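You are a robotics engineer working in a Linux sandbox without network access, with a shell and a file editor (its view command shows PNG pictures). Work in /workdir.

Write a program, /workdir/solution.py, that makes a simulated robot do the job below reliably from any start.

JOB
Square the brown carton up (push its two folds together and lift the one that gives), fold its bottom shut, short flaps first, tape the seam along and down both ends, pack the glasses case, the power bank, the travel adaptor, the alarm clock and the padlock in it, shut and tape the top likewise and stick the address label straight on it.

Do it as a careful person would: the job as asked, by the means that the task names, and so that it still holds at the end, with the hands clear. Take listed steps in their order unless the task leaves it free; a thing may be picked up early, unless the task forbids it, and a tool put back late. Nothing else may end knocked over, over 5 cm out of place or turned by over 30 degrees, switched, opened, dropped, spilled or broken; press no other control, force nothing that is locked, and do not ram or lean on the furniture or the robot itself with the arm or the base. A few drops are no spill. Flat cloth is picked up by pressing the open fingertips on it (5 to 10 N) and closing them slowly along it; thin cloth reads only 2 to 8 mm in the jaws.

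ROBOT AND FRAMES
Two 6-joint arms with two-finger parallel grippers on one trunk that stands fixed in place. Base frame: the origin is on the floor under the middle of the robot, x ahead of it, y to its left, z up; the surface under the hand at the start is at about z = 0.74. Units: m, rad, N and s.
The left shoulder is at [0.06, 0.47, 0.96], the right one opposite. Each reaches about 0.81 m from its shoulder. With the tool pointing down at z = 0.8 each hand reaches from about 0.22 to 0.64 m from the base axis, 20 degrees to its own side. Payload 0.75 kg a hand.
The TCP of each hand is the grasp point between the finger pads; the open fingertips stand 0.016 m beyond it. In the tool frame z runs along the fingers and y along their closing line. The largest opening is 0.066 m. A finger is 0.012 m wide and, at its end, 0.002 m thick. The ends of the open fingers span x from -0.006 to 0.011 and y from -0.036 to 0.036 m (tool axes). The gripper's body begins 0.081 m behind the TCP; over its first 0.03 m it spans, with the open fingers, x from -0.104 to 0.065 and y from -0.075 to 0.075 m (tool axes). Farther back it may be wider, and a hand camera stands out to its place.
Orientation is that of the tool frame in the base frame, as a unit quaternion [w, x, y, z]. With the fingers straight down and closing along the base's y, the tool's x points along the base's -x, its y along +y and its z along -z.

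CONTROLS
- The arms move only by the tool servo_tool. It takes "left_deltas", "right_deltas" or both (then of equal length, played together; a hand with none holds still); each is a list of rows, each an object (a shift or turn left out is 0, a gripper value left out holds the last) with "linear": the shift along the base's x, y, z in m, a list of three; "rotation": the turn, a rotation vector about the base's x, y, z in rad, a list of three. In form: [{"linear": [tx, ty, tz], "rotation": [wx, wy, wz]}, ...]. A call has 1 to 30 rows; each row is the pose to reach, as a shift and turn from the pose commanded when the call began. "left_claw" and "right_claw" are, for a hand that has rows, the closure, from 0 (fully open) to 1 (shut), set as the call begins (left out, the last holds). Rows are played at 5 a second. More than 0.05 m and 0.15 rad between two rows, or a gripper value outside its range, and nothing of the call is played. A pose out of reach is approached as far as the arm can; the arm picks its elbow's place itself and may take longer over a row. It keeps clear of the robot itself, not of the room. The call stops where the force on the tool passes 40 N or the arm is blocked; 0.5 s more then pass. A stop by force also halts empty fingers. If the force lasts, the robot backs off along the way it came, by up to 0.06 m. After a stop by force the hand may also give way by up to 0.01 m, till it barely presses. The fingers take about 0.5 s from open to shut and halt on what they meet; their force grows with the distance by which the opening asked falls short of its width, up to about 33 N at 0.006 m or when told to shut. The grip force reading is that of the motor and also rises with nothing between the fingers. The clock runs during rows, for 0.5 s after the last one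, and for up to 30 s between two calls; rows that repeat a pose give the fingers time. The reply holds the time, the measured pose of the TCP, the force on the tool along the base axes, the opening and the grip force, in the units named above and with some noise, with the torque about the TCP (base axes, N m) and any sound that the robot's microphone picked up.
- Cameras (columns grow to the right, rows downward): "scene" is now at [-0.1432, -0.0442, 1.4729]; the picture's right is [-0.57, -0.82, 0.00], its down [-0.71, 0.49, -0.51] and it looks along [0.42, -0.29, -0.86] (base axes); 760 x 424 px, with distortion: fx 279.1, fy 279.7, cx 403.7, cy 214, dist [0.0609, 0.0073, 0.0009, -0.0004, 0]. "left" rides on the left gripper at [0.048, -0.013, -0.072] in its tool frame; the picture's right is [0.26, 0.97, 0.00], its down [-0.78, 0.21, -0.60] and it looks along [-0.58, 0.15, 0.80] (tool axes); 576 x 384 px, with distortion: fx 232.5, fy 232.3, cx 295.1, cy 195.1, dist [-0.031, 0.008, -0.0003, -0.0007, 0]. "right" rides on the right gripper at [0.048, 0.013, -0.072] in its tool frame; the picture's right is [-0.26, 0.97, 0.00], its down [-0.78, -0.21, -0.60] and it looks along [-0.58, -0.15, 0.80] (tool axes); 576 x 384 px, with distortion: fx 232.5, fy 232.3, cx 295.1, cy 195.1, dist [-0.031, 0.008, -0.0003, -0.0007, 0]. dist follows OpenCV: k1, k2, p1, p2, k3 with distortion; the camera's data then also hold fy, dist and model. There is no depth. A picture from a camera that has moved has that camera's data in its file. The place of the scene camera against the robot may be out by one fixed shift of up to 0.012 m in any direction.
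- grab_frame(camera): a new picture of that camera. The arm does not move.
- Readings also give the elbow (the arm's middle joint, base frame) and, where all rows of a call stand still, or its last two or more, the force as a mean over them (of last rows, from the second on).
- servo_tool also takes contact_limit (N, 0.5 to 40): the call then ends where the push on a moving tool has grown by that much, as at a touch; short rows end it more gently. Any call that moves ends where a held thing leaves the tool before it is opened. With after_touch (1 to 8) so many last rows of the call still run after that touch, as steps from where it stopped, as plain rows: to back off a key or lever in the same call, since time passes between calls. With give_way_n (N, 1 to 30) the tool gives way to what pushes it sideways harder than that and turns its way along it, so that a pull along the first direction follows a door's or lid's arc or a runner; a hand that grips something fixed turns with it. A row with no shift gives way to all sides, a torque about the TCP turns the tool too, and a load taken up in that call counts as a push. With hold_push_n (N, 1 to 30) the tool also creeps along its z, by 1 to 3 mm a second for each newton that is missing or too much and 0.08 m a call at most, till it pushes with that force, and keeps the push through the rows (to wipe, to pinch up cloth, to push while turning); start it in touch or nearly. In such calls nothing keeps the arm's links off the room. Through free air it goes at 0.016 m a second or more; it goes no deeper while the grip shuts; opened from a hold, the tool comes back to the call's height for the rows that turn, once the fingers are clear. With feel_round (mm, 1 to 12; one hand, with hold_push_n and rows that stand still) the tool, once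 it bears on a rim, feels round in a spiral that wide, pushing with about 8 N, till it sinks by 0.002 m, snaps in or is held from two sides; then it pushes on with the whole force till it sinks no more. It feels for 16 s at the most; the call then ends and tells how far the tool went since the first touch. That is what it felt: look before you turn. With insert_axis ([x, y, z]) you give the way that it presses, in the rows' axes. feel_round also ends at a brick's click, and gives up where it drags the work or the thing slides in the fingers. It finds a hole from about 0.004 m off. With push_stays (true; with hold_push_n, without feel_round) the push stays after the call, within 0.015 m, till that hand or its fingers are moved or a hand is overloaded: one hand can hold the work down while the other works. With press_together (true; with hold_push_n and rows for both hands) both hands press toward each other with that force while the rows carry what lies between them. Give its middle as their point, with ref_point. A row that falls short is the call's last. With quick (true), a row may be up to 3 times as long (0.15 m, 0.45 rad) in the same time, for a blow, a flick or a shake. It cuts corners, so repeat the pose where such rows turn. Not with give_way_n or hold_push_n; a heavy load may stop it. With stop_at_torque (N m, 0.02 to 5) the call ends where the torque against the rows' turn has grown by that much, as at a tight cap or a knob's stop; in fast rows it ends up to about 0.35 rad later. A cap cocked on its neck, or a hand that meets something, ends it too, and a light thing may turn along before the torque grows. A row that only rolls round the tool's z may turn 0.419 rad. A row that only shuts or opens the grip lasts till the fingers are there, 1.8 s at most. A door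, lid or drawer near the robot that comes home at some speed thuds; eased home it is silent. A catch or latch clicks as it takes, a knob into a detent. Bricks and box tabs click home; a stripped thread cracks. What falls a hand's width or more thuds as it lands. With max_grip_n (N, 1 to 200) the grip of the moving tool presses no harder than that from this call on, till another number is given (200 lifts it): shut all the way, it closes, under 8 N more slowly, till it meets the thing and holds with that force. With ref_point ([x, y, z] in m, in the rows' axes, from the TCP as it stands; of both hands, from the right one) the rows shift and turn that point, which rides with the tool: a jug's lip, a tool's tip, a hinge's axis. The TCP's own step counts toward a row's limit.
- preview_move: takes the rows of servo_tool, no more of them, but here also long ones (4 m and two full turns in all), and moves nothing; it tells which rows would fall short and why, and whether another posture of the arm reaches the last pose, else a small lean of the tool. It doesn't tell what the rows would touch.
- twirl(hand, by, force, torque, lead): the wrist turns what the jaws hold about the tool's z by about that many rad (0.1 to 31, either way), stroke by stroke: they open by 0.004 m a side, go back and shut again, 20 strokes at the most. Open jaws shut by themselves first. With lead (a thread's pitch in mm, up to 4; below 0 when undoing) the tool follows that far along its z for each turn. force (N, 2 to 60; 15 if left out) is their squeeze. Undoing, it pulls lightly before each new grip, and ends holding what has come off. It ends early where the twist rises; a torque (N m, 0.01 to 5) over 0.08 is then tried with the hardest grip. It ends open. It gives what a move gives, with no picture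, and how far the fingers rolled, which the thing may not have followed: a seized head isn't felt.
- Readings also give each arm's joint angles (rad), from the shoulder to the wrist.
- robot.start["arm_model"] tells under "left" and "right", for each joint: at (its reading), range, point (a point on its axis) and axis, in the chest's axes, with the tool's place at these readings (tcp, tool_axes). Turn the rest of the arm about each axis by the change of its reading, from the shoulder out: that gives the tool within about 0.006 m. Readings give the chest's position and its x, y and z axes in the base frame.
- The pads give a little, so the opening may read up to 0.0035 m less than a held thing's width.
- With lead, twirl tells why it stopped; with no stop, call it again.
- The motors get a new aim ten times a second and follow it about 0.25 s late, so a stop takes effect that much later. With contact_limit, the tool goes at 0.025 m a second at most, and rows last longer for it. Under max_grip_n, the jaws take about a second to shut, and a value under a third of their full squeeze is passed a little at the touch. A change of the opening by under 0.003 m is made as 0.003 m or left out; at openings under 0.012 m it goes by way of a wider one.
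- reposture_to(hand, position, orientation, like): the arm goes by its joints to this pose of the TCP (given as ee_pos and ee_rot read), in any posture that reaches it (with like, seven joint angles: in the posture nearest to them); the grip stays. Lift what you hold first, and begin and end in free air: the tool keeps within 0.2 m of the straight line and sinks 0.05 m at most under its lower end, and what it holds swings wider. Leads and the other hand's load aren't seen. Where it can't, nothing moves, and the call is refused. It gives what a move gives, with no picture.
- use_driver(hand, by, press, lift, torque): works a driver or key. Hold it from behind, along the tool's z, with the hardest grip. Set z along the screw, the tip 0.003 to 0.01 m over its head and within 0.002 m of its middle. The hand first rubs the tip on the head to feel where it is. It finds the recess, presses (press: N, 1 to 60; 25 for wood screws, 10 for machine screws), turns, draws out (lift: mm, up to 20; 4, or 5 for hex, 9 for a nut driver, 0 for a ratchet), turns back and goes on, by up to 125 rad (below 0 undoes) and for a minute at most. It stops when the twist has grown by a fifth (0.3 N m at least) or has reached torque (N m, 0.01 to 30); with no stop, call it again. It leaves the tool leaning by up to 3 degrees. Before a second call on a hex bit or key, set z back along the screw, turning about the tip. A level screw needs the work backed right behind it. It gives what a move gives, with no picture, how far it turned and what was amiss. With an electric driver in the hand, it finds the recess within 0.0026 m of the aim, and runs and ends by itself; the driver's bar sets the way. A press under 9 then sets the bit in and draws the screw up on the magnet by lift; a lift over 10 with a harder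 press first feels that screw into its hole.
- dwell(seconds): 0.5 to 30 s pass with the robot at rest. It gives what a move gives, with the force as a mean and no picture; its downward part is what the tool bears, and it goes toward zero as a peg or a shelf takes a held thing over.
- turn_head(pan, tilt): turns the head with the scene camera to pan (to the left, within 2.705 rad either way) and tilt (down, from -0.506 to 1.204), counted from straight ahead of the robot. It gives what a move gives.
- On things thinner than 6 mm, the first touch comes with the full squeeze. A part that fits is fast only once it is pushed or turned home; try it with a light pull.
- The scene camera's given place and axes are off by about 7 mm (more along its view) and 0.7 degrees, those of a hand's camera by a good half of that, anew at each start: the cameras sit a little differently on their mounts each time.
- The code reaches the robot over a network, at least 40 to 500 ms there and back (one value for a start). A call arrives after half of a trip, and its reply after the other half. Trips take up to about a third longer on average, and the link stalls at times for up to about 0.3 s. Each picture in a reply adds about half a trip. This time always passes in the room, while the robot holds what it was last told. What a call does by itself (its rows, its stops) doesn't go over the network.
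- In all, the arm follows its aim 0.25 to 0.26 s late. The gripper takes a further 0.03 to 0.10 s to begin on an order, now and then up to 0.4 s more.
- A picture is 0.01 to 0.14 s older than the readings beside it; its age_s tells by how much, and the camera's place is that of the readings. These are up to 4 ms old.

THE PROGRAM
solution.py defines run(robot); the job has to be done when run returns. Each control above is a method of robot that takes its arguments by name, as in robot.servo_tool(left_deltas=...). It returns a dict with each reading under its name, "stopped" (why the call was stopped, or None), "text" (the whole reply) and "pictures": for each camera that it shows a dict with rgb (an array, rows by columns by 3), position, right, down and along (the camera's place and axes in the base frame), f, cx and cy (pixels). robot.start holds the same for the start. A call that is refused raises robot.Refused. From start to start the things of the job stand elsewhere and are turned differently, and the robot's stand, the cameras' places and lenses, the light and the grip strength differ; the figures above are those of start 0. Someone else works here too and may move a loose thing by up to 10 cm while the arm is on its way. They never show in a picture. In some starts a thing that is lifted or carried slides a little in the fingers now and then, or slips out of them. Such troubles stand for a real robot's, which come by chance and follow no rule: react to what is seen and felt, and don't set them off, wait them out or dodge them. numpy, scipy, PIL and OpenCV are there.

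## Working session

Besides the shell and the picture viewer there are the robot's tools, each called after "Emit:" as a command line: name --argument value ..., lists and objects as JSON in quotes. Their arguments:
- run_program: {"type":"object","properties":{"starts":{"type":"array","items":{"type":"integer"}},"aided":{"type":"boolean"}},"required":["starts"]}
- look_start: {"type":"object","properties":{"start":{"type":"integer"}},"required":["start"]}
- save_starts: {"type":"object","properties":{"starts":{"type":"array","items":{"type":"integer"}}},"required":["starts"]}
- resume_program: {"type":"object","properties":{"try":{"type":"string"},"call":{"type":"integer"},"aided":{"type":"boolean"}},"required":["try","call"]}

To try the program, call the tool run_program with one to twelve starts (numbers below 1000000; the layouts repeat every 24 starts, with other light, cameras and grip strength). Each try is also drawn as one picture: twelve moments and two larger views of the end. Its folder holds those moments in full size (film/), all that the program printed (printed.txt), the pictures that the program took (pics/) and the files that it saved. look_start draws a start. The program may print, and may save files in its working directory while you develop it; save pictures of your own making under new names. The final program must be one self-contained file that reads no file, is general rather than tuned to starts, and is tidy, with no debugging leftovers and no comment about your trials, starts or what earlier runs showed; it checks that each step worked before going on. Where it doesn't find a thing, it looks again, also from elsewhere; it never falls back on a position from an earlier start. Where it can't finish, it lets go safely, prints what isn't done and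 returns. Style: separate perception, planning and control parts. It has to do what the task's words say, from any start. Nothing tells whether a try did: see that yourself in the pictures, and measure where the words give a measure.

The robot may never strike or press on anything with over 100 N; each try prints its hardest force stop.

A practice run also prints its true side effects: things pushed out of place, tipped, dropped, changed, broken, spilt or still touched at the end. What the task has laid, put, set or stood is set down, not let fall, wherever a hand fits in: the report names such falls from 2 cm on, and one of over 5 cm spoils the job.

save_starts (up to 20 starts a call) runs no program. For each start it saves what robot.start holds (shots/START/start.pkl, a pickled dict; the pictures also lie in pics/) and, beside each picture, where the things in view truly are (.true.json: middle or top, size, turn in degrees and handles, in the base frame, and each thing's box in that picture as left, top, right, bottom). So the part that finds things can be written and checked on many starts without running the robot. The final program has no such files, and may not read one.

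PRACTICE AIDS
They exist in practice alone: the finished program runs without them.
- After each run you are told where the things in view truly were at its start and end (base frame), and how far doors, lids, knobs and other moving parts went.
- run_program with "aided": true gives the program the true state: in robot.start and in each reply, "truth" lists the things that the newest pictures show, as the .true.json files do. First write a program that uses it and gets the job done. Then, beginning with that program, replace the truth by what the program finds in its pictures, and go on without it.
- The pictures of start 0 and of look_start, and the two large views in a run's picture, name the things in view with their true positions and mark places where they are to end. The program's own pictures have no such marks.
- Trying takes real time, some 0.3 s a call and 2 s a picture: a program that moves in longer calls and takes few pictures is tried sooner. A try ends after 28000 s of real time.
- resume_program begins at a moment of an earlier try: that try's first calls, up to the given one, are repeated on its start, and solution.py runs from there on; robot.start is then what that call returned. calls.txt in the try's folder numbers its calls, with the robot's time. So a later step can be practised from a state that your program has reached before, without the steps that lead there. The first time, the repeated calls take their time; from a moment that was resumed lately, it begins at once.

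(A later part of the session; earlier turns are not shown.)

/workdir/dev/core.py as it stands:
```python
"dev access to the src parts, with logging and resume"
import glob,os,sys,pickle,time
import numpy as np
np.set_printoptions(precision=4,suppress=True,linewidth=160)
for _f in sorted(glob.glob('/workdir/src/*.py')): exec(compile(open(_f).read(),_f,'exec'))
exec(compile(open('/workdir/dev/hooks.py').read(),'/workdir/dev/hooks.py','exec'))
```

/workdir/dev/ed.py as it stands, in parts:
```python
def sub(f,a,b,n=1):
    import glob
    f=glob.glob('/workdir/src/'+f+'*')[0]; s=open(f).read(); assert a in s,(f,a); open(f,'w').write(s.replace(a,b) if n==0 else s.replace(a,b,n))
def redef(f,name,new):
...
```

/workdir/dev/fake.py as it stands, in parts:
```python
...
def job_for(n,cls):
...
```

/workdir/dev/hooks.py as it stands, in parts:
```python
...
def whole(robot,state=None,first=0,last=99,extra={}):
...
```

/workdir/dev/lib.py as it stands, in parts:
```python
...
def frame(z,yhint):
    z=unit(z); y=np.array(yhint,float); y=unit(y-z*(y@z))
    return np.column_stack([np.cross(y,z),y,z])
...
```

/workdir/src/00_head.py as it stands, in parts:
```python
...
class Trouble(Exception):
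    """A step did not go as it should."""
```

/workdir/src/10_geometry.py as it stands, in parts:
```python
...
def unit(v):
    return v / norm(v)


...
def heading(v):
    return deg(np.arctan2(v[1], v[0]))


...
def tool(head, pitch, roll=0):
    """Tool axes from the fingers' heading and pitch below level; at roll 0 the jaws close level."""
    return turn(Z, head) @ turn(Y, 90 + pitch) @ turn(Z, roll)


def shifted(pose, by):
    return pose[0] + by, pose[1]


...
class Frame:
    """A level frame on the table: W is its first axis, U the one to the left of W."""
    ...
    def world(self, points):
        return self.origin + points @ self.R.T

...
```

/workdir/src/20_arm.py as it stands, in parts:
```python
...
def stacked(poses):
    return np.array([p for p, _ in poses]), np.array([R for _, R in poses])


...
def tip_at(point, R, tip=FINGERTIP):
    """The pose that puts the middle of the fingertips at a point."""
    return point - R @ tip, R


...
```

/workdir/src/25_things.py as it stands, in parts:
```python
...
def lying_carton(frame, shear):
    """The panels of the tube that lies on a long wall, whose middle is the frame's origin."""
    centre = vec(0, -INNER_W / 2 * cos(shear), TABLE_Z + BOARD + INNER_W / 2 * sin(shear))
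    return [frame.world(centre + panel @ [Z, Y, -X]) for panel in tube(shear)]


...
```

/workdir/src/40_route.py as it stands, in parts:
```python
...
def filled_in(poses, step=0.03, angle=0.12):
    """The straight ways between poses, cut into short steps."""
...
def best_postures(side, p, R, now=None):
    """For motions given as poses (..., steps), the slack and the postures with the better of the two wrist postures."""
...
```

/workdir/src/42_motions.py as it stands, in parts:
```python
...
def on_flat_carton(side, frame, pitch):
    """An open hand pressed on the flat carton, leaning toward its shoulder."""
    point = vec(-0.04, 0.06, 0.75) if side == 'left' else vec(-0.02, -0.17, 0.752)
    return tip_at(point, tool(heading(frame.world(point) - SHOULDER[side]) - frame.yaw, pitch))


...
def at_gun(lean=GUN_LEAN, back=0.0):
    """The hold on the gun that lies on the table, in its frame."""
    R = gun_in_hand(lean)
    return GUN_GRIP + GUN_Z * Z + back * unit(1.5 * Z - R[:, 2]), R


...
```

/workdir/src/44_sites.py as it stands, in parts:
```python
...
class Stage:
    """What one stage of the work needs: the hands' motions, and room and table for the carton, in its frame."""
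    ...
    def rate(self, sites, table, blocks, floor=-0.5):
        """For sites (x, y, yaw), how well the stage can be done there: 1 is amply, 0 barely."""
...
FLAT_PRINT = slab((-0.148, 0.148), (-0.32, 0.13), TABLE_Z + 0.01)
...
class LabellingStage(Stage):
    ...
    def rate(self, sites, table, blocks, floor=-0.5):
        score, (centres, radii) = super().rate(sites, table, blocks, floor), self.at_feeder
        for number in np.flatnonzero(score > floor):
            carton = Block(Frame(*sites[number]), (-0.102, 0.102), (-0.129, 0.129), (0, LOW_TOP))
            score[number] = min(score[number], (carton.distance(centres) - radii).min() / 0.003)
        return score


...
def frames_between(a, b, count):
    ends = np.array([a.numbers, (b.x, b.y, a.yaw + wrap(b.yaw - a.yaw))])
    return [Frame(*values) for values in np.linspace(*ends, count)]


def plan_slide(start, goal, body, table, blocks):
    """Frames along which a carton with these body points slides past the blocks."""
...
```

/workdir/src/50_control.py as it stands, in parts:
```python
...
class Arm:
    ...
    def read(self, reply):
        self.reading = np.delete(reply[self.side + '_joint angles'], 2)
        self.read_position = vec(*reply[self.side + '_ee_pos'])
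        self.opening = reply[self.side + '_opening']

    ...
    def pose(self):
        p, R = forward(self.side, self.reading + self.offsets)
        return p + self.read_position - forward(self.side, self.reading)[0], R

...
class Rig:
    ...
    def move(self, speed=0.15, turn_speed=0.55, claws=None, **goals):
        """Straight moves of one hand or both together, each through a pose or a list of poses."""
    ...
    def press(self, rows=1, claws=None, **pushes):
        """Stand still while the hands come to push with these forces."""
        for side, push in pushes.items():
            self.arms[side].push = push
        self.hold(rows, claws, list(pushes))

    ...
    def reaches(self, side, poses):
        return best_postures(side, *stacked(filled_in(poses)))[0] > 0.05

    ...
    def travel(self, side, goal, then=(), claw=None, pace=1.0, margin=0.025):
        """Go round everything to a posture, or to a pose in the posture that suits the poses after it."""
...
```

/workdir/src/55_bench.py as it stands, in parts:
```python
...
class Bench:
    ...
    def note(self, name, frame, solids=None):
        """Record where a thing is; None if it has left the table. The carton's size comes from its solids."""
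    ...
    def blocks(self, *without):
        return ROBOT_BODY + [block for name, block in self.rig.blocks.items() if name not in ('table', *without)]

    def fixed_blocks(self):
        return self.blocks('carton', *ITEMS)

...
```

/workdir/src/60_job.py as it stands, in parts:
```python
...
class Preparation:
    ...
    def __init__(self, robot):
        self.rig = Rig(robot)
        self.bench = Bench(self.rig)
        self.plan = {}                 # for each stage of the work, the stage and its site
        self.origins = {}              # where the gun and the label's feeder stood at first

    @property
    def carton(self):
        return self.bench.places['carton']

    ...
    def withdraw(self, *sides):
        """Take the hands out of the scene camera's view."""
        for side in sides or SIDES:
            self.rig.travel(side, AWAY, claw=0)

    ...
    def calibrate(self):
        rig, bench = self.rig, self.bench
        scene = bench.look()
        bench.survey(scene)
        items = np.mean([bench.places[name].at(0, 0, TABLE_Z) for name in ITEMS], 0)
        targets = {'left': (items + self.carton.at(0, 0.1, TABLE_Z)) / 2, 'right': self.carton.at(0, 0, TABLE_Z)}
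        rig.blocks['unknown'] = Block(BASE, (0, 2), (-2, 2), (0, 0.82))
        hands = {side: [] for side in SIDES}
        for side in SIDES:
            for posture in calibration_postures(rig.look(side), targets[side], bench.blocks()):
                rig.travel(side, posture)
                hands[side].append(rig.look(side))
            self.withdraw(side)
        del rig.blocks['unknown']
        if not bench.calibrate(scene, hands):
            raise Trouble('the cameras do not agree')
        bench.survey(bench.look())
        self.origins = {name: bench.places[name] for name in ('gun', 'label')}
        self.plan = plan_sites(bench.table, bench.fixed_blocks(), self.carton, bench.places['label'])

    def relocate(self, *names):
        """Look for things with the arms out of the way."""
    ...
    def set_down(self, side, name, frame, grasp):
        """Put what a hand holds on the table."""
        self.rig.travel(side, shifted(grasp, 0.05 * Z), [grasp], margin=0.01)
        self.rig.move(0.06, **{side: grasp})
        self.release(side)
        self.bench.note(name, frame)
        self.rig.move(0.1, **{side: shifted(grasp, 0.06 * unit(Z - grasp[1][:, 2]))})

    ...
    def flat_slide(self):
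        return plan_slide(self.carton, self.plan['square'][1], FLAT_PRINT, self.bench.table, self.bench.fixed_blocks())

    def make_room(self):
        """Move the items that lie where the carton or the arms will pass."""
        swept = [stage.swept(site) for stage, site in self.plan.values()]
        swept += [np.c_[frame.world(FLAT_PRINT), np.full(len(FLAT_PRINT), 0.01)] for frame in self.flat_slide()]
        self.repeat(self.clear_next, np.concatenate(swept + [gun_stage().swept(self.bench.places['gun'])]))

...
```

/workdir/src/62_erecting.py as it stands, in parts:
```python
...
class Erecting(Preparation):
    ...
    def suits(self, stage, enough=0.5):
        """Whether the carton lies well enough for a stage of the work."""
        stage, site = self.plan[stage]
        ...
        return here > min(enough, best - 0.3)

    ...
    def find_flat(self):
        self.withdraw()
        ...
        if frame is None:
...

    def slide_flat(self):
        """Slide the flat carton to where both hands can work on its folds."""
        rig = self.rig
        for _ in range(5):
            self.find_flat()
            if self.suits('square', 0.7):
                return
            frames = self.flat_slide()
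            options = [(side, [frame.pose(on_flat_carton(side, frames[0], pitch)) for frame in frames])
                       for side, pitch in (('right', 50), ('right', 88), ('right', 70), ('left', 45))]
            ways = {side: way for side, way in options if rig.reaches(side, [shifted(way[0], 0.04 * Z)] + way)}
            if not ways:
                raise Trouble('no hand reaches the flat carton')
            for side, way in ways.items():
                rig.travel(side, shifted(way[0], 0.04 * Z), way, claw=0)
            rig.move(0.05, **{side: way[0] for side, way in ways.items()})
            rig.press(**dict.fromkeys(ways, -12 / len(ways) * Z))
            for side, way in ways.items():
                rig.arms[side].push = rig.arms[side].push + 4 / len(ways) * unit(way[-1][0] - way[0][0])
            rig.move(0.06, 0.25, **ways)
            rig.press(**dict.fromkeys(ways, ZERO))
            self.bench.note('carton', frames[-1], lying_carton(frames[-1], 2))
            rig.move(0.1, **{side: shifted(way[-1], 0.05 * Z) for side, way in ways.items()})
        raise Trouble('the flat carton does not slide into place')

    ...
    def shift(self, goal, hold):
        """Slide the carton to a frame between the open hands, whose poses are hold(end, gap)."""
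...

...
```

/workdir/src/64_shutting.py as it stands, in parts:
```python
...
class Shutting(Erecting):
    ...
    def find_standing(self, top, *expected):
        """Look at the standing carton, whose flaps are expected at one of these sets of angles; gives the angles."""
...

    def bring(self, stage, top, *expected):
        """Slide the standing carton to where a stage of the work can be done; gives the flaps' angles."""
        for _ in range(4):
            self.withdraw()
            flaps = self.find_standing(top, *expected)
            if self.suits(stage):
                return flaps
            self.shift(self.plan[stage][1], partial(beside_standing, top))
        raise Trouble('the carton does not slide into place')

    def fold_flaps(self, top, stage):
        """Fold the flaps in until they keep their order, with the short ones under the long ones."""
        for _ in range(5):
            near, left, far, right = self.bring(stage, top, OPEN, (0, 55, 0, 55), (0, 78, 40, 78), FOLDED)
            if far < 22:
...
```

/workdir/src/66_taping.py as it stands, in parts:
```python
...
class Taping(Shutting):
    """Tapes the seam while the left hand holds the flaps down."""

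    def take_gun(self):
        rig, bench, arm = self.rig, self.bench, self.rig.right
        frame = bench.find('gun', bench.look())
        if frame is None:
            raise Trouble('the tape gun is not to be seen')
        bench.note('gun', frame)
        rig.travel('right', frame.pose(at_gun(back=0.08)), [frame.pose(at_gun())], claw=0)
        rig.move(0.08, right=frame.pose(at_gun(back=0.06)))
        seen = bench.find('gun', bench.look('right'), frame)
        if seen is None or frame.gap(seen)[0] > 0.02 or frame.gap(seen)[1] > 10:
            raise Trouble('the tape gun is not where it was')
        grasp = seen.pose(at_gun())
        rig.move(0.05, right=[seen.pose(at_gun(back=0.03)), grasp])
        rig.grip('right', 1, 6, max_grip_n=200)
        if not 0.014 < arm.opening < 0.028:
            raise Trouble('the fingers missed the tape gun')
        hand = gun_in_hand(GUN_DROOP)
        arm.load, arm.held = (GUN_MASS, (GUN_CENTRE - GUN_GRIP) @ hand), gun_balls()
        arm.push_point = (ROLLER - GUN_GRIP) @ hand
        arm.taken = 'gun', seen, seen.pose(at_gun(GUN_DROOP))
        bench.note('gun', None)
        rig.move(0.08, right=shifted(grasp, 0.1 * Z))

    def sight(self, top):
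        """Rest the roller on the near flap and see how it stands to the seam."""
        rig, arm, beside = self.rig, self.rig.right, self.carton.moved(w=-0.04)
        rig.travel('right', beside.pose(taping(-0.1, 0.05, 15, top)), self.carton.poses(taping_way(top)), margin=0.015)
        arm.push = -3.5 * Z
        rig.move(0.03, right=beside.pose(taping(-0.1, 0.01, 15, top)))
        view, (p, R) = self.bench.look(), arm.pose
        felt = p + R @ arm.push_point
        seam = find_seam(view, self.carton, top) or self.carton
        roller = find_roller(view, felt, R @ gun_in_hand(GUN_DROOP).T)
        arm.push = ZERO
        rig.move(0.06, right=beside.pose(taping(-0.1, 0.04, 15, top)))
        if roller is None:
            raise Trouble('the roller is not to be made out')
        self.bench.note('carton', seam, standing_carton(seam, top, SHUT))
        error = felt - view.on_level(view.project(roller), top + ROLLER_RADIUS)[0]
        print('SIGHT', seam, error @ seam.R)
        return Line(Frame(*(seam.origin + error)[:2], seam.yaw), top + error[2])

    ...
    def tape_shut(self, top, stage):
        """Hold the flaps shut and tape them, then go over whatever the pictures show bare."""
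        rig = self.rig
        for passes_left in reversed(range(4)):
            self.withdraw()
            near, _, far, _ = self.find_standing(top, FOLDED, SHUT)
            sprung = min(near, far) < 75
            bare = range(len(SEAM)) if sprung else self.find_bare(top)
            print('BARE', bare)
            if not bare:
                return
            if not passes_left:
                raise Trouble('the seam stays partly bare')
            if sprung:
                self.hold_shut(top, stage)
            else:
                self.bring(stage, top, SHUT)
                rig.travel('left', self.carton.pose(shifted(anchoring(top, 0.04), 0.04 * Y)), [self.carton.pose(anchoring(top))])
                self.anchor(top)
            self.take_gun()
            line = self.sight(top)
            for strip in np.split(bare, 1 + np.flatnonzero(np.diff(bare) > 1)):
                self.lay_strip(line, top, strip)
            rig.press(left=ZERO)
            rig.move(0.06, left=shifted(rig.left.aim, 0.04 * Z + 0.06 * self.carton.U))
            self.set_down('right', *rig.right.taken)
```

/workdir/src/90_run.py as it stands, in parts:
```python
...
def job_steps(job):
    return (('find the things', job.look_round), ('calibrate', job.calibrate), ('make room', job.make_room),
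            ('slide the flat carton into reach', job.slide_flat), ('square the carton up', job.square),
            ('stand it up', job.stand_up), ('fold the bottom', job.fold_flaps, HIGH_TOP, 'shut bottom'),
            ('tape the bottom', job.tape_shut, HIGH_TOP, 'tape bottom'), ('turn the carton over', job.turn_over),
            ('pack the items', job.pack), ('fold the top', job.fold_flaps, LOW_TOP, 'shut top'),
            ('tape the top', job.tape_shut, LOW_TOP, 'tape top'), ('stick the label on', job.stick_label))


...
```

```bash
cd /workdir; cat dev/fake.py | head -60; cat > tmp/a2.py <<'E'
import sys; sys.path.insert(0,'/workdir/dev')
from fake import *
for n in range(24):
    j=job_for(n,Labelling); frames=j.flat_slide(); o=''
    for side,pitch in (('right',50),('right',88),('right',70),('left',45)):
        o+=' '+side[0]+''.join('x' if j.rig.reaches(side,[shifted(f.pose(on_flat_carton(side,frames[0],pitch)),0.04*Z),f.pose(on_flat_carton(side,frames[0],pitch))]) else '.' for f in frames)
    print(n,j.carton,j.plan['square'][1],j.suits('square',0.7),o,flush=True)
E
time python3 tmp/a2.py
```

```text
"kinematic rehearsal: perfect robot, perception replaced by the bench's own record"
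from core import *
import core,traceback
class FR:
    class Refused(Exception): pass
    start=pickle.load(open('/workdir/shots/14/start.pkl','rb'))
class F: t=0; calls=0; log=[]
def call(s,name,**kw):
    F.t+=0.8; F.calls+=1
    for k,h in s.arms.items():
        h.reading=h.posture-h.offsets; h.read_position=forward(k,h.reading)[0]
        if k+'_claw' in kw: h.opening=max(0.066*(1-kw[k+'_claw']),F.width*(kw[k+'_claw']==1 and 'max_grip_n' in kw))
        if k+'_deltas' in kw:
            p=ZERO;Q=np.eye(3); F.t+=0.2*len(kw[k+'_deltas'])/(1+('left_deltas' in kw and 'right_deltas' in kw))
            for d in kw[k+'_deltas']:
                p2=vec(*d['linear']);Q2=spin(vec(*d['rotation']))
                if norm(p2-p)>0.05 or norm(rotvec_of(Q2@Q.T))>0.15: print('STEP',where(),end=' ')
                p,Q=p2,Q2
    return {'stopped':None,'text':'','pictures':FR.start['pictures']}
def where(): return [f'{f.name}:{f.lineno}' for f in traceback.extract_stack() if '/src/6' in f.filename or '/src/7' in f.filename][-1:]
Rig.call=call; core.save=lambda r:None; F.width=0.04
_play=Rig.play
def play(s,paths,*a,**k):
    for side,p in paths.items():
        sl=slack(np.r_[[s.arms[side].posture],p])
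        if sl<-0.02: print(f'SLACK {sl:.2f} {side}',where(),end=' ')
    return _play(s,paths,*a,**k)
Rig.play=play
def find(s,name,view,near=None):
    if name in ITEMS: F.width=ITEMS[name].width
    return s.places[name]
Bench.find=find; Bench.look=lambda s,c='scene':None
def job_for(n,cls):
    L=pickle.load(open('/workdir/tmp/layouts.pk','rb'))[n]; j=cls(FR()); b=j.bench; b.table=L['table']; F.t=F.calls=0
    for k,a in j.rig.arms.items(): a.posture=AWAY.copy(); a.reading=AWAY.copy(); a.settle()
    for k,f in {**L['items'],'gun':L['gun'],'label':L['label']}.items(): b.note(k,f)
    b.note('carton',L['flat'],lying_carton(L['flat'],2)); j.rig.blocks['card']=L['card']; j.origins={k:b.places[k] for k in('gun','label')}
    f=f'/workdir/tmp/plan{n}.pk'
    if os.path.exists(f) and os.path.getmtime(f)>max(os.path.getmtime(x) for x in glob.glob('/workdir/src/4[24]*')): j.plan=pickle.load(open(f,'rb'))
    else: j.plan=plan_sites(b.table,b.fixed_blocks(),j.carton,b.places['label']); pickle.dump(j.plan,open(f,'wb'))
    return j
_pm=core._plan_move
def pm(name,*a):
    c=_pm(name,*a); print(f'{name.split()[-1][:4]}:'+(f'{c.side[0]}{c.hold[1]}/{c.hold[2]}{"o"*bool(c.hold[3])}>({c.spot.x:.2f},{c.spot.y:.2f})' if c else 'None'),end=' '); return c
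core.plan_move=pm
0 (0.4625, -0.3501, 16.0) (0.4000, -0.2400, 14.0) False  rxxxxxxx rxxxxxxx rxxxxxxx l......x
1 (0.3707, -0.3684, 21.0) (0.3500, -0.2700, 2.0) False  rxxxxxxx rxxxxxxx rxxxxxxx l.......
2 (0.4685, -0.3482, -1.0) (0.4400, -0.2100, 14.0) False  rxxxxxxx rxxxxxxx rxxxxxxx l......x
3 (0.4450, -0.3762, 0.0) (0.3900, -0.2400, 2.0) False  rxxxxxxx rxxxxxxx rxxxxxxx l.....xx
4 (0.5313, -0.3038, -10.0) (0.3800, -0.2400, 10.0) False  rxxxxxxx rxxxxxxx rxxx.xxx l.......
5 (0.3984, -0.3531, 5.0) (0.3800, -0.2700, 14.0) False  rxxxxxxx rxxxxxxx rxxxxxxx l.......
6 (0.5328, -0.1878, -29.0) (0.4200, -0.1800, 2.0) False  rxxxxxxx rxxxxxxx rxxxxxxx l..xxxxx
7 (0.5546, -0.2772, -3.0) (0.4400, -0.2100, 14.0) False  rxxxxxxx rxxxxxxx rxxxxxxx l.......
8 (0.4124, -0.2122, 3.0) (0.4100, -0.1950, 2.0) True  rxxxxxxx rxxxxxxx rxxxxxxx lxxxxxxx
9 (0.5237, -0.2579, -9.0) (0.4400, -0.2100, 14.0) False  rxxxxxxx rxxxxxxx rxxxxxxx l.......
10 (0.4970, -0.2442, 0.0) (0.4400, -0.2100, 14.0) False  rxxxxxxx rxxxxxxx rxxxxxxx l.....xx
11 (0.5071, -0.1421, -4.0) (0.4800, -0.1050, 2.0) False  rxxxxxxx rxxxxxxx rxxxxxxx lxxxxxxx
12 (0.5645, -0.3492, 1.0) (0.4100, -0.2400, 10.0) False  rxxxxxxx rxxxxxxx rxxxxxxx l.......
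13 (0.4467, -0.2864, 21.0) (0.3900, -0.2550, 14.0) False  rxxxxxxx rxxxxxxx rxxxxxxx l.......
14 (0.4970, -0.1442, 0.0) (0.4900, -0.1200, 6.0) False  rxxxxxxx rxxxxxxx rxxxxxxx lxxxxxxx
15 (0.4470, -0.2942, 0.0) (0.3900, -0.2400, 10.0) False  rxxxxxxx rxxxxxxx rxxxxxxx l......x
16 (0.5073, -0.2400, 7.0) (0.4300, -0.1650, 2.0) False  rxxxxxxx rxxxxxxx rxxxxxxx l..xxxxx
17 (0.4970, -0.2442, 0.0) (0.4200, -0.1800, 2.0) False  rxxxxxxx rxxxxxxx rxxxxxxx l...xxxx
18 (0.5309, -0.2691, 4.0) (0.4200, -0.2250, 10.0) False  rxxxxxxx rxxxxxxx rxxxxxxx l...xxxx
19 (0.4983, -0.2810, 7.0) (0.4100, -0.2100, 2.0) False  rxxxxxxx rxxxxxxx rxxxxxxx l...xxxx
20 (0.5132, -0.2431, -6.0) (0.4400, -0.1650, 2.0) False  rxxxxxxx rxxxxxxx rxxxxxxx l...xxxx
21 (0.4470, -0.2942, 0.0) (0.4000, -0.2400, 14.0) False  rxxxxxxx rxxxxxxx rxxxxxxx l.......
22 (0.4111, -0.2821, -4.0) (0.3900, -0.2400, 10.0) False  rxxxxxxx rxxxxxxx rxxxxxxx l......x
23 (0.5375, -0.3032, -1.0) (0.4000, -0.2400, 14.0) False  rxxxxxxx rxxxxxxx rxxxxxxx l.......
real	5m29.705s
user	4m59.498s
sys	0m19.078s
```

```bash
cd /workdir; cat dev/ed.py; cat src/10_geometry.py | sed -n 60,134p; grep -n "GIVE\|SAG" src/20_arm.py | head -4; sed -n 75,90p src/42_motions.py; awk '/STEP 11/,/tape_shut/' runs/112_start14/log.txt | cut -c1-130 | sed -n 5,36p
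```

```text
def sub(f,a,b,n=1):
    import glob
    f=glob.glob('/workdir/src/'+f+'*')[0]; s=open(f).read(); assert a in s,(f,a); open(f,'w').write(s.replace(a,b) if n==0 else s.replace(a,b,n))
def redef(f,name,new):
    "replace a top-level def/class or a method"
    import glob,re
    f=glob.glob('/workdir/src/'+f+'*')[0]; L=open(f).read().split('\n')
    i=[k for k,l in enumerate(L) if re.match(r'\s*(def|class) '+name+r'\b',l)][0]; ind=len(L[i])-len(L[i].lstrip()); j=i+1
    while j<len(L) and (not L[j].strip() or len(L[j])-len(L[j].lstrip())>ind): j+=1
    while not L[j-1].strip(): j-=1
    if not new:
        while j<len(L) and not L[j].strip(): j+=1
    open(f,'w').write('\n'.join(L[:i]+(new.strip('\n').split('\n') if new else [])+L[j:]))
    """Poses at these fractions of the straight way from a to b."""
    turns = spin(np.outer(fractions, rotvec_of(b[1] @ a[1].T)))
    return [(a[0] + f * (b[0] - a[0]), T @ a[1]) for f, T in zip(fractions, turns)]


class Frame:
    """A level frame on the table: W is its first axis, U the one to the left of W."""

    def __init__(self, x, y, yaw):
        self.x, self.y, self.yaw = float(x), float(y), float(yaw)
        self.R = turn(Z, yaw)
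        self.W, self.U = self.R[:, 0], self.R[:, 1]
        self.origin, self.numbers = vec(x, y, 0), vec(x, y, yaw)

    def at(self, w, u, z):
        return self.origin + self.R @ vec(w, u, z)

    def world(self, points):
        return self.origin + points @ self.R.T

    def local(self, points):
        return (points - self.origin) @ self.R

    def moved(self, w=0.0, u=0.0, yaw=0.0):
        return Frame(*self.at(w, u, 0)[:2], self.yaw + yaw)

    def pose(self, local):
        """A pose given in this frame, in the base frame."""
        return self.world(local[0]), self.R @ local[1]

    def relative(self, pose):
        """A pose given in the base frame, in this frame."""
        return self.local(pose[0]), self.R.T @ pose[1]

    def poses(self, local):
        return [self.pose(pose) for pose in local]

    def gap(self, other):
        """Distance and turn to another frame."""
        return norm(self.origin - other.origin), abs(wrap(self.yaw - other.yaw))

    def __repr__(self):
        return f'({self.x:.4f}, {self.y:.4f}, {self.yaw:.1f})'


BASE = Frame(0, 0, 0)


class Block:
    """An upright box that stands in the arms' way."""

    def __init__(self, frame, w, u, z):
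        low, high = np.array([w, u, z], float).T
        self.frame, self.centre, self.half = frame, (low + high) / 2, (high - low) / 2

    def distance(self, points):
        d = np.abs(self.frame.local(points) - self.centre) - self.half
        return norm(np.maximum(d, 0), axis=-1) + np.minimum(d.max(-1), 0)


def brick(x, y, z, rounding=0.0):
    """Corner points of a box between these limits, with its edges rounded."""
    low, high = np.array([x, y, z], float).T
    signs = np.array(list(product((-1, 1), repeat=3)))
    corners = (low + high) / 2 + signs * ((high - low) / 2 - rounding)
    if not rounding:
        return corners
    bulge = np.array([unit(vec(*d)) for d in product((0, 1), repeat=3) if any(d)])
    return (corners[:, None] + rounding * signs[:, None] * bulge).reshape(-1, 3)


def drum(x, y, radius, z):
    return np.array([(x + radius * cos(a), y + radius * sin(a), end) for a in range(0, 360, 15) for end in z])


11:SAG = vec(0.011, 0.003, 0.0026, 0.013, 0.013, 0.03)          # rad per N m of the arm's own weight
12:GIVE = vec(0.011, 0.0038, 0.0044, 0.013, 0.013, 0.096)       # rad per N m of any other load
def beside_standing(top, end, gap=0.0):
    """An open hand on a short wall of the standing carton. The pads grip only with their end or their +x edge."""
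    depth, R = (0.02, tool(-90, 0)) if end > 0 else (0.025, turn(Y, -15) @ tool(90, 46, 180))
    return tip_at(vec(0, end * (HALF_U + BOARD / 2 + gap), top - depth), R)


def flap_axes(outward, angle):
    """The directions along a flap that is folded in by an angle, and out of its outer face."""
    return cos(angle) * Z - sin(angle) * outward, cos(angle) * outward + sin(angle) * Z


def on_short_flap(end, angle, top, gap=0.0):
    along, out = flap_axes(end * Y, angle)
    point = vec(0, end * HALF_U, top - 1.5 * BOARD) + 0.06 * along + (0.005 + gap) * out
    return tip_at(point, tool(-90 * end, np.interp(angle, (100, 125), (29 if end > 0 else 42, 53))))

BARE range(0, 16)
[631 t=1484] l p=[0.174 0.614 1.089] e=[-1 -2  0] re=[0 0 0] f=[3 2 2] op=0.0657
[632 t=1485] r p=[ 0.175 -0.612  1.089] e=[ 0  4 -1] re=[0 0 0] f=[0 0 0] op=0.066
FIT 633 (0.4307, -0.2266, 13.0) [89.5 43.1 83.2 40.  83.4] | T [0.525, -0.208, 0.79] yaw 13.0 tilt 90 
[634 t=1492] l p=[ 0.387 -0.053  0.825] e=[-4 -1  2] re=[0 0 0] f=[-6  6  7] op=0.0657
[635 t=1496] r p=[ 0.469 -0.4    0.825] e=[1 0 2] re=[0 0 1] f=[-7  0  4] op=0.066
[636 t=1498] l p=[ 0.397 -0.084  0.827] e=[-1  1  4] re=[0 0 0] f=[-6 10  6] op=0.0657
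[636 t=1498] r p=[ 0.461 -0.37   0.824] e=[ 0 -4  0] re=[0 0 0] f=[11 -3 -5] op=0.066
[637 t=1499] l p=[ 0.397 -0.086  0.827] e=[-2  0  3] re=[0 0 0] f=[-8 17  5] op=0.0654
[637 t=1499] r p=[ 0.461 -0.369  0.825] e=[ 0 -4  1] re=[ 0  0 -1] f=[ 7 -8 -5] op=0.066
[638 t=1500] l p=[ 0.397 -0.086  0.827] e=[-2  0  3] re=[0 0 0] f=[-7 16  4] op=0.0654
[638 t=1500] r p=[ 0.461 -0.369  0.825] e=[ 0 -4  1] re=[ 0  0 -1] f=[ 7 -8 -4] op=0.066
[639 t=1501] l p=[ 0.393 -0.091  0.827] e=[5 3 3] re=[-1  0  0] f=[ 4  3 -7] op=0.0654
[639 t=1501] r p=[ 0.458 -0.374  0.827] e=[ 0 -2  4] re=[ 0 -1  0] f=[-4 -6  0] op=0.066
[640 t=1502] l p=[ 0.388 -0.097  0.826] e=[10  5  3] re=[0 0 1] f=[  6   1 -10] op=0.0654
[640 t=1502] r p=[ 0.454 -0.381  0.825] e=[ 0 -2  1] re=[0 0 0] f=[-5 -5  2] op=0.066
[641 t=1504] l p=[ 0.379 -0.105  0.826] e=[12  6  3] re=[0 0 1] f=[  6   0 -11] op=0.0654
[641 t=1504] r p=[ 0.451 -0.386  0.825] e=[ 0 -2  1] re=[ 0 -1  0] f=[-5 -6  3] op=0.066
[642 t=1505] l p=[ 0.368 -0.113  0.826] e=[11  6  3] re=[0 0 1] f=[ 0  8 -5] op=0.0654
[642 t=1505] r p=[ 0.447 -0.392  0.825] e=[ 0 -2  1] re=[0 0 0] f=[-4 -5  1] op=0.066
[643 t=1506] l p=[ 0.359 -0.12   0.826] e=[13  7  3] re=[0 0 1] f=[-6 18  3] op=0.0654
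[643 t=1506] r p=[ 0.445 -0.398  0.825] e=[ 0 -1  1] re=[ 0 -1  0] f=[-4 -5  2] op=0.066
[644 t=1507] l p=[ 0.345 -0.131  0.826] e=[10  5  2] re=[0 0 1] f=[-7 22  7] op=0.0654
[644 t=1507] r p=[ 0.442 -0.405  0.825] e=[ 0 -3  1] re=[ 0 -1  0] f=[-1 -6  2] op=0.066
[645 t=1509] l p=[ 0.345 -0.132  0.826] e=[9 4 2] re=[0 0 1] f=[-4 12  6] op=0.0654
[645 t=1509] r p=[ 0.441 -0.407  0.825] e=[ 0 -4  1] re=[0 0 0] f=[-8  0  2] op=0.066
[646 t=1511] l p=[ 0.322 -0.105  0.824] e=[-1 -1  0] re=[0 0 0] f=[  3 -12 -12] op=0.0657
[646 t=1511] r p=[ 0.454 -0.435  0.824] e=[0 0 1] re=[0 0 0] f=[-8  3  2] op=0.066
[647 t=1518] l p=[0.175 0.616 1.091] e=[-1  0  2] re=[0 0 0] f=[3 3 4] op=0.0657
[648 t=1521] r p=[ 0.176 -0.615  1.089] e=[0 1 0] re=[0 0 0] f=[ 2 -3  2] op=0.066
FIT 649 (0.4017, -0.2633, 23.5) [89.  41.4 81.6 42.8 84.3] | T [0.492, -0.229, 0.79] yaw 23.0 tilt 90 backT=44
[650 t=1528] l p=[ 0.328 -0.099  0.825] e=[-2 -1  2] re=[0 0 0] f=[-4  8  8] op=0.0657
```

```bash
cd /workdir; cat > tmp/e1.py <<'E'
import sys; sys.path.insert(0,'/workdir/dev')
from ed import *
redef('42','on_flat_carton','''
def on_flat_carton(side, u, frame):
    """An open hand pressed on the flat carton; the farther off that lies, the more it leans toward its shoulder."""
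    point = vec(-0.015, u, 0.751)
    reach = frame.world(point) - SHOULDER[side]
    return tip_at(point, tool(heading(reach) - frame.yaw, np.interp(norm(reach[:2]), (0.3, 0.45, 0.7), (85, 70, 42))))
''')
s=open('src/44_sites.py').read().rstrip('\n')+'''


def plan_flat_slide(start, goal, table, blocks):
    """The legs of the flat carton's way, each as its frames and the hands' poses on it.

    One hand cannot turn the carton. It presses in the middle, and only brings it to where both hands reach it.
    """
    askew = Frame(goal.x, goal.y, start.yaw)
    both = {side: on_flat_carton(side, u, frames_between(askew, goal, 3)[1]) for side, u in zip(SIDES, (0.095, -0.17))}
    stage = Stage([(side, [shifted(pose, 0.04 * Z), pose]) for side, pose in both.items()], FLAT_PRINT, ((-0.05, -0.097),))
    frames = plan_slide(start, goal, FLAT_PRINT, table, blocks)
    if all(best_postures(side, *stacked([frame.pose(shifted(pose, rise * Z)) for frame in frames]))[0] > 0.05
           for side, pose in both.items() for rise in (0, 0.04)):
        return [(frames, both)]
    shifts = np.array(list(product(np.arange(-0.05, 0.03, 0.01), np.arange(-0.06, 0.07, 0.01), [0])))
    merit = np.minimum(stage.rate(askew.numbers + shifts, table, blocks, -9), 1.2) - 5 * norm(shifts, axis=1)
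    middle = Frame(*(askew.numbers + shifts[np.argmax(merit)]))
    alone = {'right': on_flat_carton('right', -0.03, frames_between(start, middle, 3)[1])}
    return [(plan_slide(start, middle, FLAT_PRINT, table, blocks), alone), (plan_slide(middle, goal, FLAT_PRINT, table, blocks), both)]


'''
open('src/44_sites.py','w').write(s)
sub('60',"return plan_slide(self.carton, self.plan['square'][1], FLAT_PRINT, self.bench.table, self.bench.fixed_blocks())","return plan_flat_slide(self.carton, self.plan['square'][1], self.bench.table, self.bench.fixed_blocks())")
sub('60',"swept += [np.c_[frame.world(FLAT_PRINT), np.full(len(FLAT_PRINT), 0.01)] for frame in self.flat_slide()]","swept += [np.c_[frame.world(FLAT_PRINT), np.full(len(FLAT_PRINT), 0.01)]\n                  for frames, _ in self.flat_slide() for frame in frames]")
redef('62','suits','''
    def suits(self, stage, enough=0.5, leniency=0.0):
        """Whether the carton lies well enough for a stage of the work."""
        stage, site = self.plan[stage]
        here, best = stage.rate(np.array([self.carton.numbers, site.numbers]), self.bench.table, self.bench.fixed_blocks(), -9)
        return here > min(enough, best - 0.3) - leniency
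''')
redef('62','slide_flat','''
    def slide_flat(self):
        """Slide the flat carton to where both hands can work on its folds."""
        rig = self.rig
        for leniency in (0, 0, 0, 0.2, 0.4, 0.6):
            self.find_flat()
            if self.suits('square', 0.7, leniency):
                return
            frames, hands = self.flat_slide()[0]
            ways = {side: [frame.pose(pose) for frame in frames] for side, pose in hands.items()}
            for side, way in ways.items():
                rig.travel(side, shifted(way[0], 0.04 * Z), way, claw=0)
            rig.move(0.05, **{side: way[0] for side, way in ways.items()})
            rig.press(**dict.fromkeys(ways, -12 / len(ways) * Z))
            for side, way in ways.items():
                rig.arms[side].push = rig.arms[side].push + 4 / len(ways) * unit(way[-1][0] - way[0][0])
            rig.move(0.06, 0.25, **ways)
            rig.press(**dict.fromkeys(ways, ZERO))
            self.bench.note('carton', frames[-1], lying_carton(frames[-1], 2))
            rig.move(0.1, **{side: shifted(way[-1], 0.05 * Z) for side, way in ways.items()})
        raise Trouble('the flat carton does not slide into place')
''')
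redef('64','bring','''
    def bring(self, stage, top, *expected):
        """Slide the standing carton to where a stage of the work can be done; gives the flaps' angles."""
        site, aim = self.plan[stage][1], None
        for leniency in (0, 0.1, 0.3, 0.6, 1.0):
            self.withdraw()
            flaps = self.find_standing(top, *expected)
            if self.suits(stage, 0.5, leniency):
                return flaps
            lag = np.clip(aim.numbers - self.carton.numbers, (-0.012, -0.012, -4), (0.012, 0.012, 4)) if aim else 0
            aim = Frame(*(site.numbers + lag))
            self.shift(aim, partial(beside_standing, top))
        raise Trouble('the carton does not slide into place')
''')
# gun home
sub('60',"        self.origins = {}              # where the gun and the label's feeder stood at first\n","")
sub('60',"        self.origins = {name: bench.places[name] for name in ('gun', 'label')}\n","")
sub('66','''    """Tapes the seam while the left hand holds the flaps down."""
''','''    """Tapes the seam while the left hand holds the flaps down."""

    def __init__(self, robot):
        super().__init__(robot)
        self.gun_home = None           # where the gun was taken from, until it lies there again
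''')
sub('66',"        arm.taken = 'gun', seen, seen.pose(at_gun(GUN_DROOP))\n","        self.gun_home = self.gun_home or seen\n        arm.taken = 'gun', self.gun_home, self.gun_home.pose(at_gun(GUN_DROOP))\n")
sub('66','''    def sight(self, top):''','''    def return_gun(self):
        """See that the gun lies where it was taken from; after a slip, take it there."""
        for _ in range(3):
            self.relocate('gun')
            distance, angle = self.bench.places['gun'].gap(self.gun_home)
            if distance < 0.03 and angle < 18:
                self.gun_home = None
                return
            self.take_gun()
            self.set_down('right', *self.rig.right.taken)
        raise Trouble('the tape gun does not get back to its place')

    def sight(self, top):''')
sub('90',"('tape the bottom', job.tape_shut, HIGH_TOP, 'tape bottom'), ('turn","('tape the bottom', job.tape_shut, HIGH_TOP, 'tape bottom'), ('turn")
sub('66',"""            if not bare:
                return
""","""            if not bare:
                return self.gun_home and self.return_gun()
""")
E
python3 tmp/e1.py; sed -i "s/; j.origins={k:b.places\[k\] for k in('gun','label')}//" dev/fake.py; touch tmp/plan*.pk
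cat > tmp/a2.py <<'E'
import sys; sys.path.insert(0,'/workdir/dev')
from fake import *
for n in range(24):
    j=job_for(n,Labelling); o=''
    for frames,hands in j.flat_slide():
        o+=f' {frames[-1]}'
        for side,p in hands.items():
            o+=f" {side[0]}{min(best_postures(side,*stacked(filled_in([f.pose(shifted(p,r*Z)) for f in frames])))[0] for r in (0,0.04)):.2f}"
        o+=f" c{min(b.distance(f.world(FLAT_PRINT)).min() for f in frames[1:] for b in j.bench.fixed_blocks())*1000:.0f}"
    print(n,j.carton,o,flush=True)
E
time python3 tmp/a2.py
```

```text
0 (0.4625, -0.3501, 16.0)  (0.4000, -0.2400, 16.0) r0.78 c23 (0.4000, -0.2400, 14.0) l0.21 r0.83 c35
1 (0.3707, -0.3684, 21.0)  (0.3700, -0.2700, 21.0) r0.76 c5 (0.3500, -0.2700, 2.0) l0.02 r0.67 c9
2 (0.4685, -0.3482, -1.0)  (0.4400, -0.2100, -1.0) r0.74 c34 (0.4400, -0.2100, 14.0) l0.20 r0.76 c49
3 (0.4450, -0.3762, 0.0)  (0.3800, -0.2400, 0.0) r0.77 c14 (0.3900, -0.2400, 2.0) l0.21 r0.76 c18
4 (0.5313, -0.3038, -10.0)  (0.4000, -0.2400, -10.0) r0.65 c19 (0.3800, -0.2400, 10.0) l0.15 r0.74 c32
5 (0.3984, -0.3531, 5.0)  (0.3700, -0.2600, 5.0) r0.83 c25 (0.3800, -0.2700, 14.0) l0.14 r0.75 c23
6 (0.5328, -0.1878, -29.0)  (0.4400, -0.1800, -29.0) r0.59 c-25 (0.4200, -0.1800, 2.0) l0.14 r0.79 c14
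7 (0.5546, -0.2772, -3.0)  (0.4400, -0.2100, -3.0) r0.60 c55 (0.4400, -0.2100, 14.0) l0.19 r0.75 c85
8 (0.4124, -0.2122, 3.0)  (0.4100, -0.1950, 2.0) l0.25 r0.86 c54
9 (0.5237, -0.2579, -9.0)  (0.4300, -0.2100, -9.0) r0.65 c46 (0.4400, -0.2100, 14.0) l0.19 r0.75 c75
10 (0.4970, -0.2442, 0.0)  (0.4400, -0.2100, 0.0) r0.68 c49 (0.4400, -0.2100, 14.0) l0.20 r0.76 c58
11 (0.5071, -0.1421, -4.0)  (0.4800, -0.1050, 2.0) l0.22 r0.70 c35
12 (0.5645, -0.3492, 1.0)  (0.3900, -0.2400, 1.0) r0.60 c17 (0.4100, -0.2400, 10.0) l0.19 r0.76 c23
13 (0.4467, -0.2864, 21.0)  (0.3900, -0.2550, 21.0) r0.77 c25 (0.3900, -0.2550, 14.0) l0.17 r0.82 c27
14 (0.4970, -0.1442, 0.0)  (0.4900, -0.1200, 6.0) l0.26 r0.68 c52
15 (0.4470, -0.2942, 0.0)  (0.3900, -0.2400, 0.0) r0.79 c54 (0.3900, -0.2400, 10.0) l0.20 r0.78 c42
16 (0.5073, -0.2400, 7.0)  (0.4300, -0.1650, 7.0) r0.66 c20 (0.4300, -0.1650, 2.0) l0.33 r0.79 c47
17 (0.4970, -0.2442, 0.0)  (0.4200, -0.1800, 0.0) r0.68 c24 (0.4200, -0.1800, 2.0) l0.31 r0.84 c52
18 (0.5309, -0.2691, 4.0)  (0.4200, -0.2250, 4.0) r0.63 c4 (0.4200, -0.2250, 10.0) l0.21 r0.82 c37
19 (0.4983, -0.2810, 7.0)  (0.4100, -0.2200, 7.0) r0.69 c21 (0.4100, -0.2100, 2.0) l0.24 r0.84 c31
20 (0.5132, -0.2431, -6.0)  (0.4400, -0.1650, -6.0) r0.66 c29 (0.4400, -0.1650, 2.0) l0.30 r0.80 c77
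21 (0.4470, -0.2942, 0.0)  (0.4000, -0.2400, 0.0) r0.79 c35 (0.4000, -0.2400, 14.0) l0.18 r0.79 c36
22 (0.4111, -0.2821, -4.0)  (0.3900, -0.2400, -4.0) r0.83 c40 (0.3900, -0.2400, 10.0) l0.19 r0.74 c39
23 (0.5375, -0.3032, -1.0)  (0.3800, -0.2400, -1.0) r0.63 c14 (0.4000, -0.2400, 14.0) l0.20 r0.71 c30
real	0m4.123s
user	0m3.721s
sys	0m0.188s
```

```bash
cd /workdir; cat > tmp/a3.py <<'E'
import sys; sys.path.insert(0,'/workdir/dev')
from fake import *
for n in (1,6,18,3,23):
    j=job_for(n,Labelling); B={k:b for k,b in j.rig.blocks.items() if k not in ITEMS and k not in('table','carton')}; B.update({f'body{i}':b for i,b in enumerate(ROBOT_BODY)})
    print(n,j.bench.table[0],j.bench.places['label'],j.bench.places['gun'])
    for frames,hands in j.flat_slide():
        print('  ',[(str(f),)+min((round(b.distance(f.world(FLAT_PRINT)).min()*1000),k) for k,b in B.items()) for f in frames[::2]])
E
python3 tmp/a3.py
```

```text
1 0.2 (0.5440, -0.0490, 6.0) (0.4974, -0.8039, 11.2)
   [('(0.3707, -0.3684, 21.0)', 6, 'body0'), ('(0.3705, -0.3356, 21.0)', 6, 'body0'), ('(0.3702, -0.3028, 21.0)', 5, 'body0'), ('(0.3700, -0.2700, 21.0)', 5, 'body0')]
   [('(0.3700, -0.2700, 21.0)', 5, 'body0'), ('(0.3633, -0.2900, 8.3)', 18, 'body0'), ('(0.3567, -0.2900, 2.0)', 24, 'body0'), ('(0.3500, -0.2700, 2.0)', 18, 'body0')]
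6 0.25 (0.6290, 0.0530, 22.0) (0.5117, -0.6453, -19.9)
   [('(0.5328, -0.1878, -29.0)', -12, 'card'), ('(0.5019, -0.1852, -29.0)', 18, 'card'), ('(0.4709, -0.1826, -29.0)', 6, 'body0'), ('(0.4400, -0.1800, -29.0)', -25, 'body0')]
   [('(0.4400, -0.1800, -29.0)', -25, 'body0'), ('(0.4333, -0.1800, -8.3)', 46, 'feeder'), ('(0.4267, -0.1800, 2.0)', 28, 'feeder'), ('(0.4200, -0.1800, 2.0)', 33, 'feeder')]
18 0.30000000000000004 (0.5330, 0.0550, -1.0) (0.6143, -0.6346, -6.4)
   [('(0.5309, -0.2691, 4.0)', -12, 'gun'), ('(0.4939, -0.2344, 4.0)', 20, 'gun'), ('(0.4570, -0.2197, 4.0)', 36, 'gun'), ('(0.4200, -0.2250, 4.0)', 35, 'gun')]
   [('(0.4200, -0.2250, 4.0)', 35, 'gun'), ('(0.4200, -0.2250, 6.0)', 39, 'gun'), ('(0.4200, -0.2250, 8.0)', 46, 'gun'), ('(0.4200, -0.2250, 10.0)', 48, 'gun')]
3 0.30000000000000004 (0.6240, -0.1250, -8.0) (0.5103, -0.7503, 6.4)
   [('(0.4450, -0.3762, 0.0)', -21, 'gun'), ('(0.3900, -0.3108, 0.0)', 14, 'feeder'), ('(0.3683, -0.2654, 0.0)', 36, 'feeder'), ('(0.3800, -0.2400, 0.0)', 24, 'feeder')]
   [('(0.3800, -0.2400, 0.0)', 24, 'feeder'), ('(0.3833, -0.2400, 0.7)', 22, 'feeder'), ('(0.3867, -0.2400, 1.3)', 20, 'feeder'), ('(0.3900, -0.2400, 2.0)', 18, 'feeder')]
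23 0.25 (0.6160, -0.0530, 9.0) (0.5107, -0.7492, 23.6)
   [('(0.5375, -0.3032, -1.0)', 4, 'gun'), ('(0.4517, -0.2821, -1.0)', 33, 'feeder'), ('(0.3992, -0.2611, -1.0)', 16, 'feeder'), ('(0.3800, -0.2400, -1.0)', 29, 'feeder')]
   [('(0.3800, -0.2400, -1.0)', 29, 'feeder'), ('(0.3867, -0.2400, 4.0)', 32, 'feeder'), ('(0.3933, -0.2400, 9.0)', 36, 'feeder'), ('(0.4000, -0.2400, 14.0)', 37, 'feeder')]
```

```bash
cd /workdir; cat > tmp/e1.py <<'E'
import sys; sys.path.insert(0,'/workdir/dev')
from ed import *
redef('44','plan_flat_slide','''
def plan_flat_slide(start, goal, table, blocks):
    """The legs of the flat carton's way, each as its frames and the hands' poses on it.

    One hand cannot turn the carton. It presses in the middle, and only brings it to where both hands reach it.
    """
    askew = Frame(goal.x, goal.y, start.yaw)
    both = {side: on_flat_carton(side, u, frames_between(askew, goal, 3)[1]) for side, u in zip(SIDES, (0.095, -0.17))}
    stage = Stage([(side, [shifted(pose, 0.04 * Z), pose]) for side, pose in both.items()], FLAT_PRINT, ((-0.05, -0.097),))
    shifts = np.array(list(product(np.arange(-0.05, 0.09, 0.01), np.arange(-0.06, 0.07, 0.01), [0])))
    merit = np.minimum(stage.rate(askew.numbers + shifts, table, blocks, -9), 1.2) - 5 * norm(shifts, axis=1)
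    middle = Frame(*(askew.numbers + shifts[np.argmax(merit)]))
    direct, first, second = (plan_slide(a, b, FLAT_PRINT, table, blocks) for a, b in ((start, goal), (start, middle), (middle, goal)))
    if start.gap(middle)[0] < 0.02 or all(best_postures('left', *stacked([frame.pose(shifted(both['left'], rise * Z)) for frame in direct]))[0] > 0.05
                                          for rise in (0, 0.04)):
        return [(direct, both)]
    return [(first, {'right': on_flat_carton('right', -0.03, first[3])}), (second, both)]
''')
E
python3 tmp/e1.py; touch tmp/plan*.pk; python3 tmp/a2.py | awk '{print}' | cut -c1-140 | sed -n '2p;5p;7p;13p;19p'; cat > solution.py <<'E'
import sys; sys.path.insert(0,'/workdir/dev')
from core import *
def run(robot): whole(robot)
E
```

```text
1 (0.3707, -0.3684, 21.0)  (0.3800, -0.2800, 21.0) r0.76 c8 (0.3500, -0.2700, 2.0) l0.02 r0.67 c10
4 (0.5313, -0.3038, -10.0)  (0.4100, -0.2200, -10.0) r0.64 c18 (0.3800, -0.2400, 10.0) l0.19 r0.80 c32
6 (0.5328, -0.1878, -29.0)  (0.4800, -0.1600, -29.0) r0.59 c7 (0.4200, -0.1800, 2.0) l0.09 r0.81 c25
12 (0.5645, -0.3492, 1.0)  (0.3900, -0.2400, 1.0) r0.56 c17 (0.4100, -0.2400, 10.0) l0.19 r0.76 c23
18 (0.5309, -0.2691, 4.0)  (0.4200, -0.2250, 4.0) r0.64 c4 (0.4200, -0.2250, 10.0) l0.21 r0.82 c37
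```

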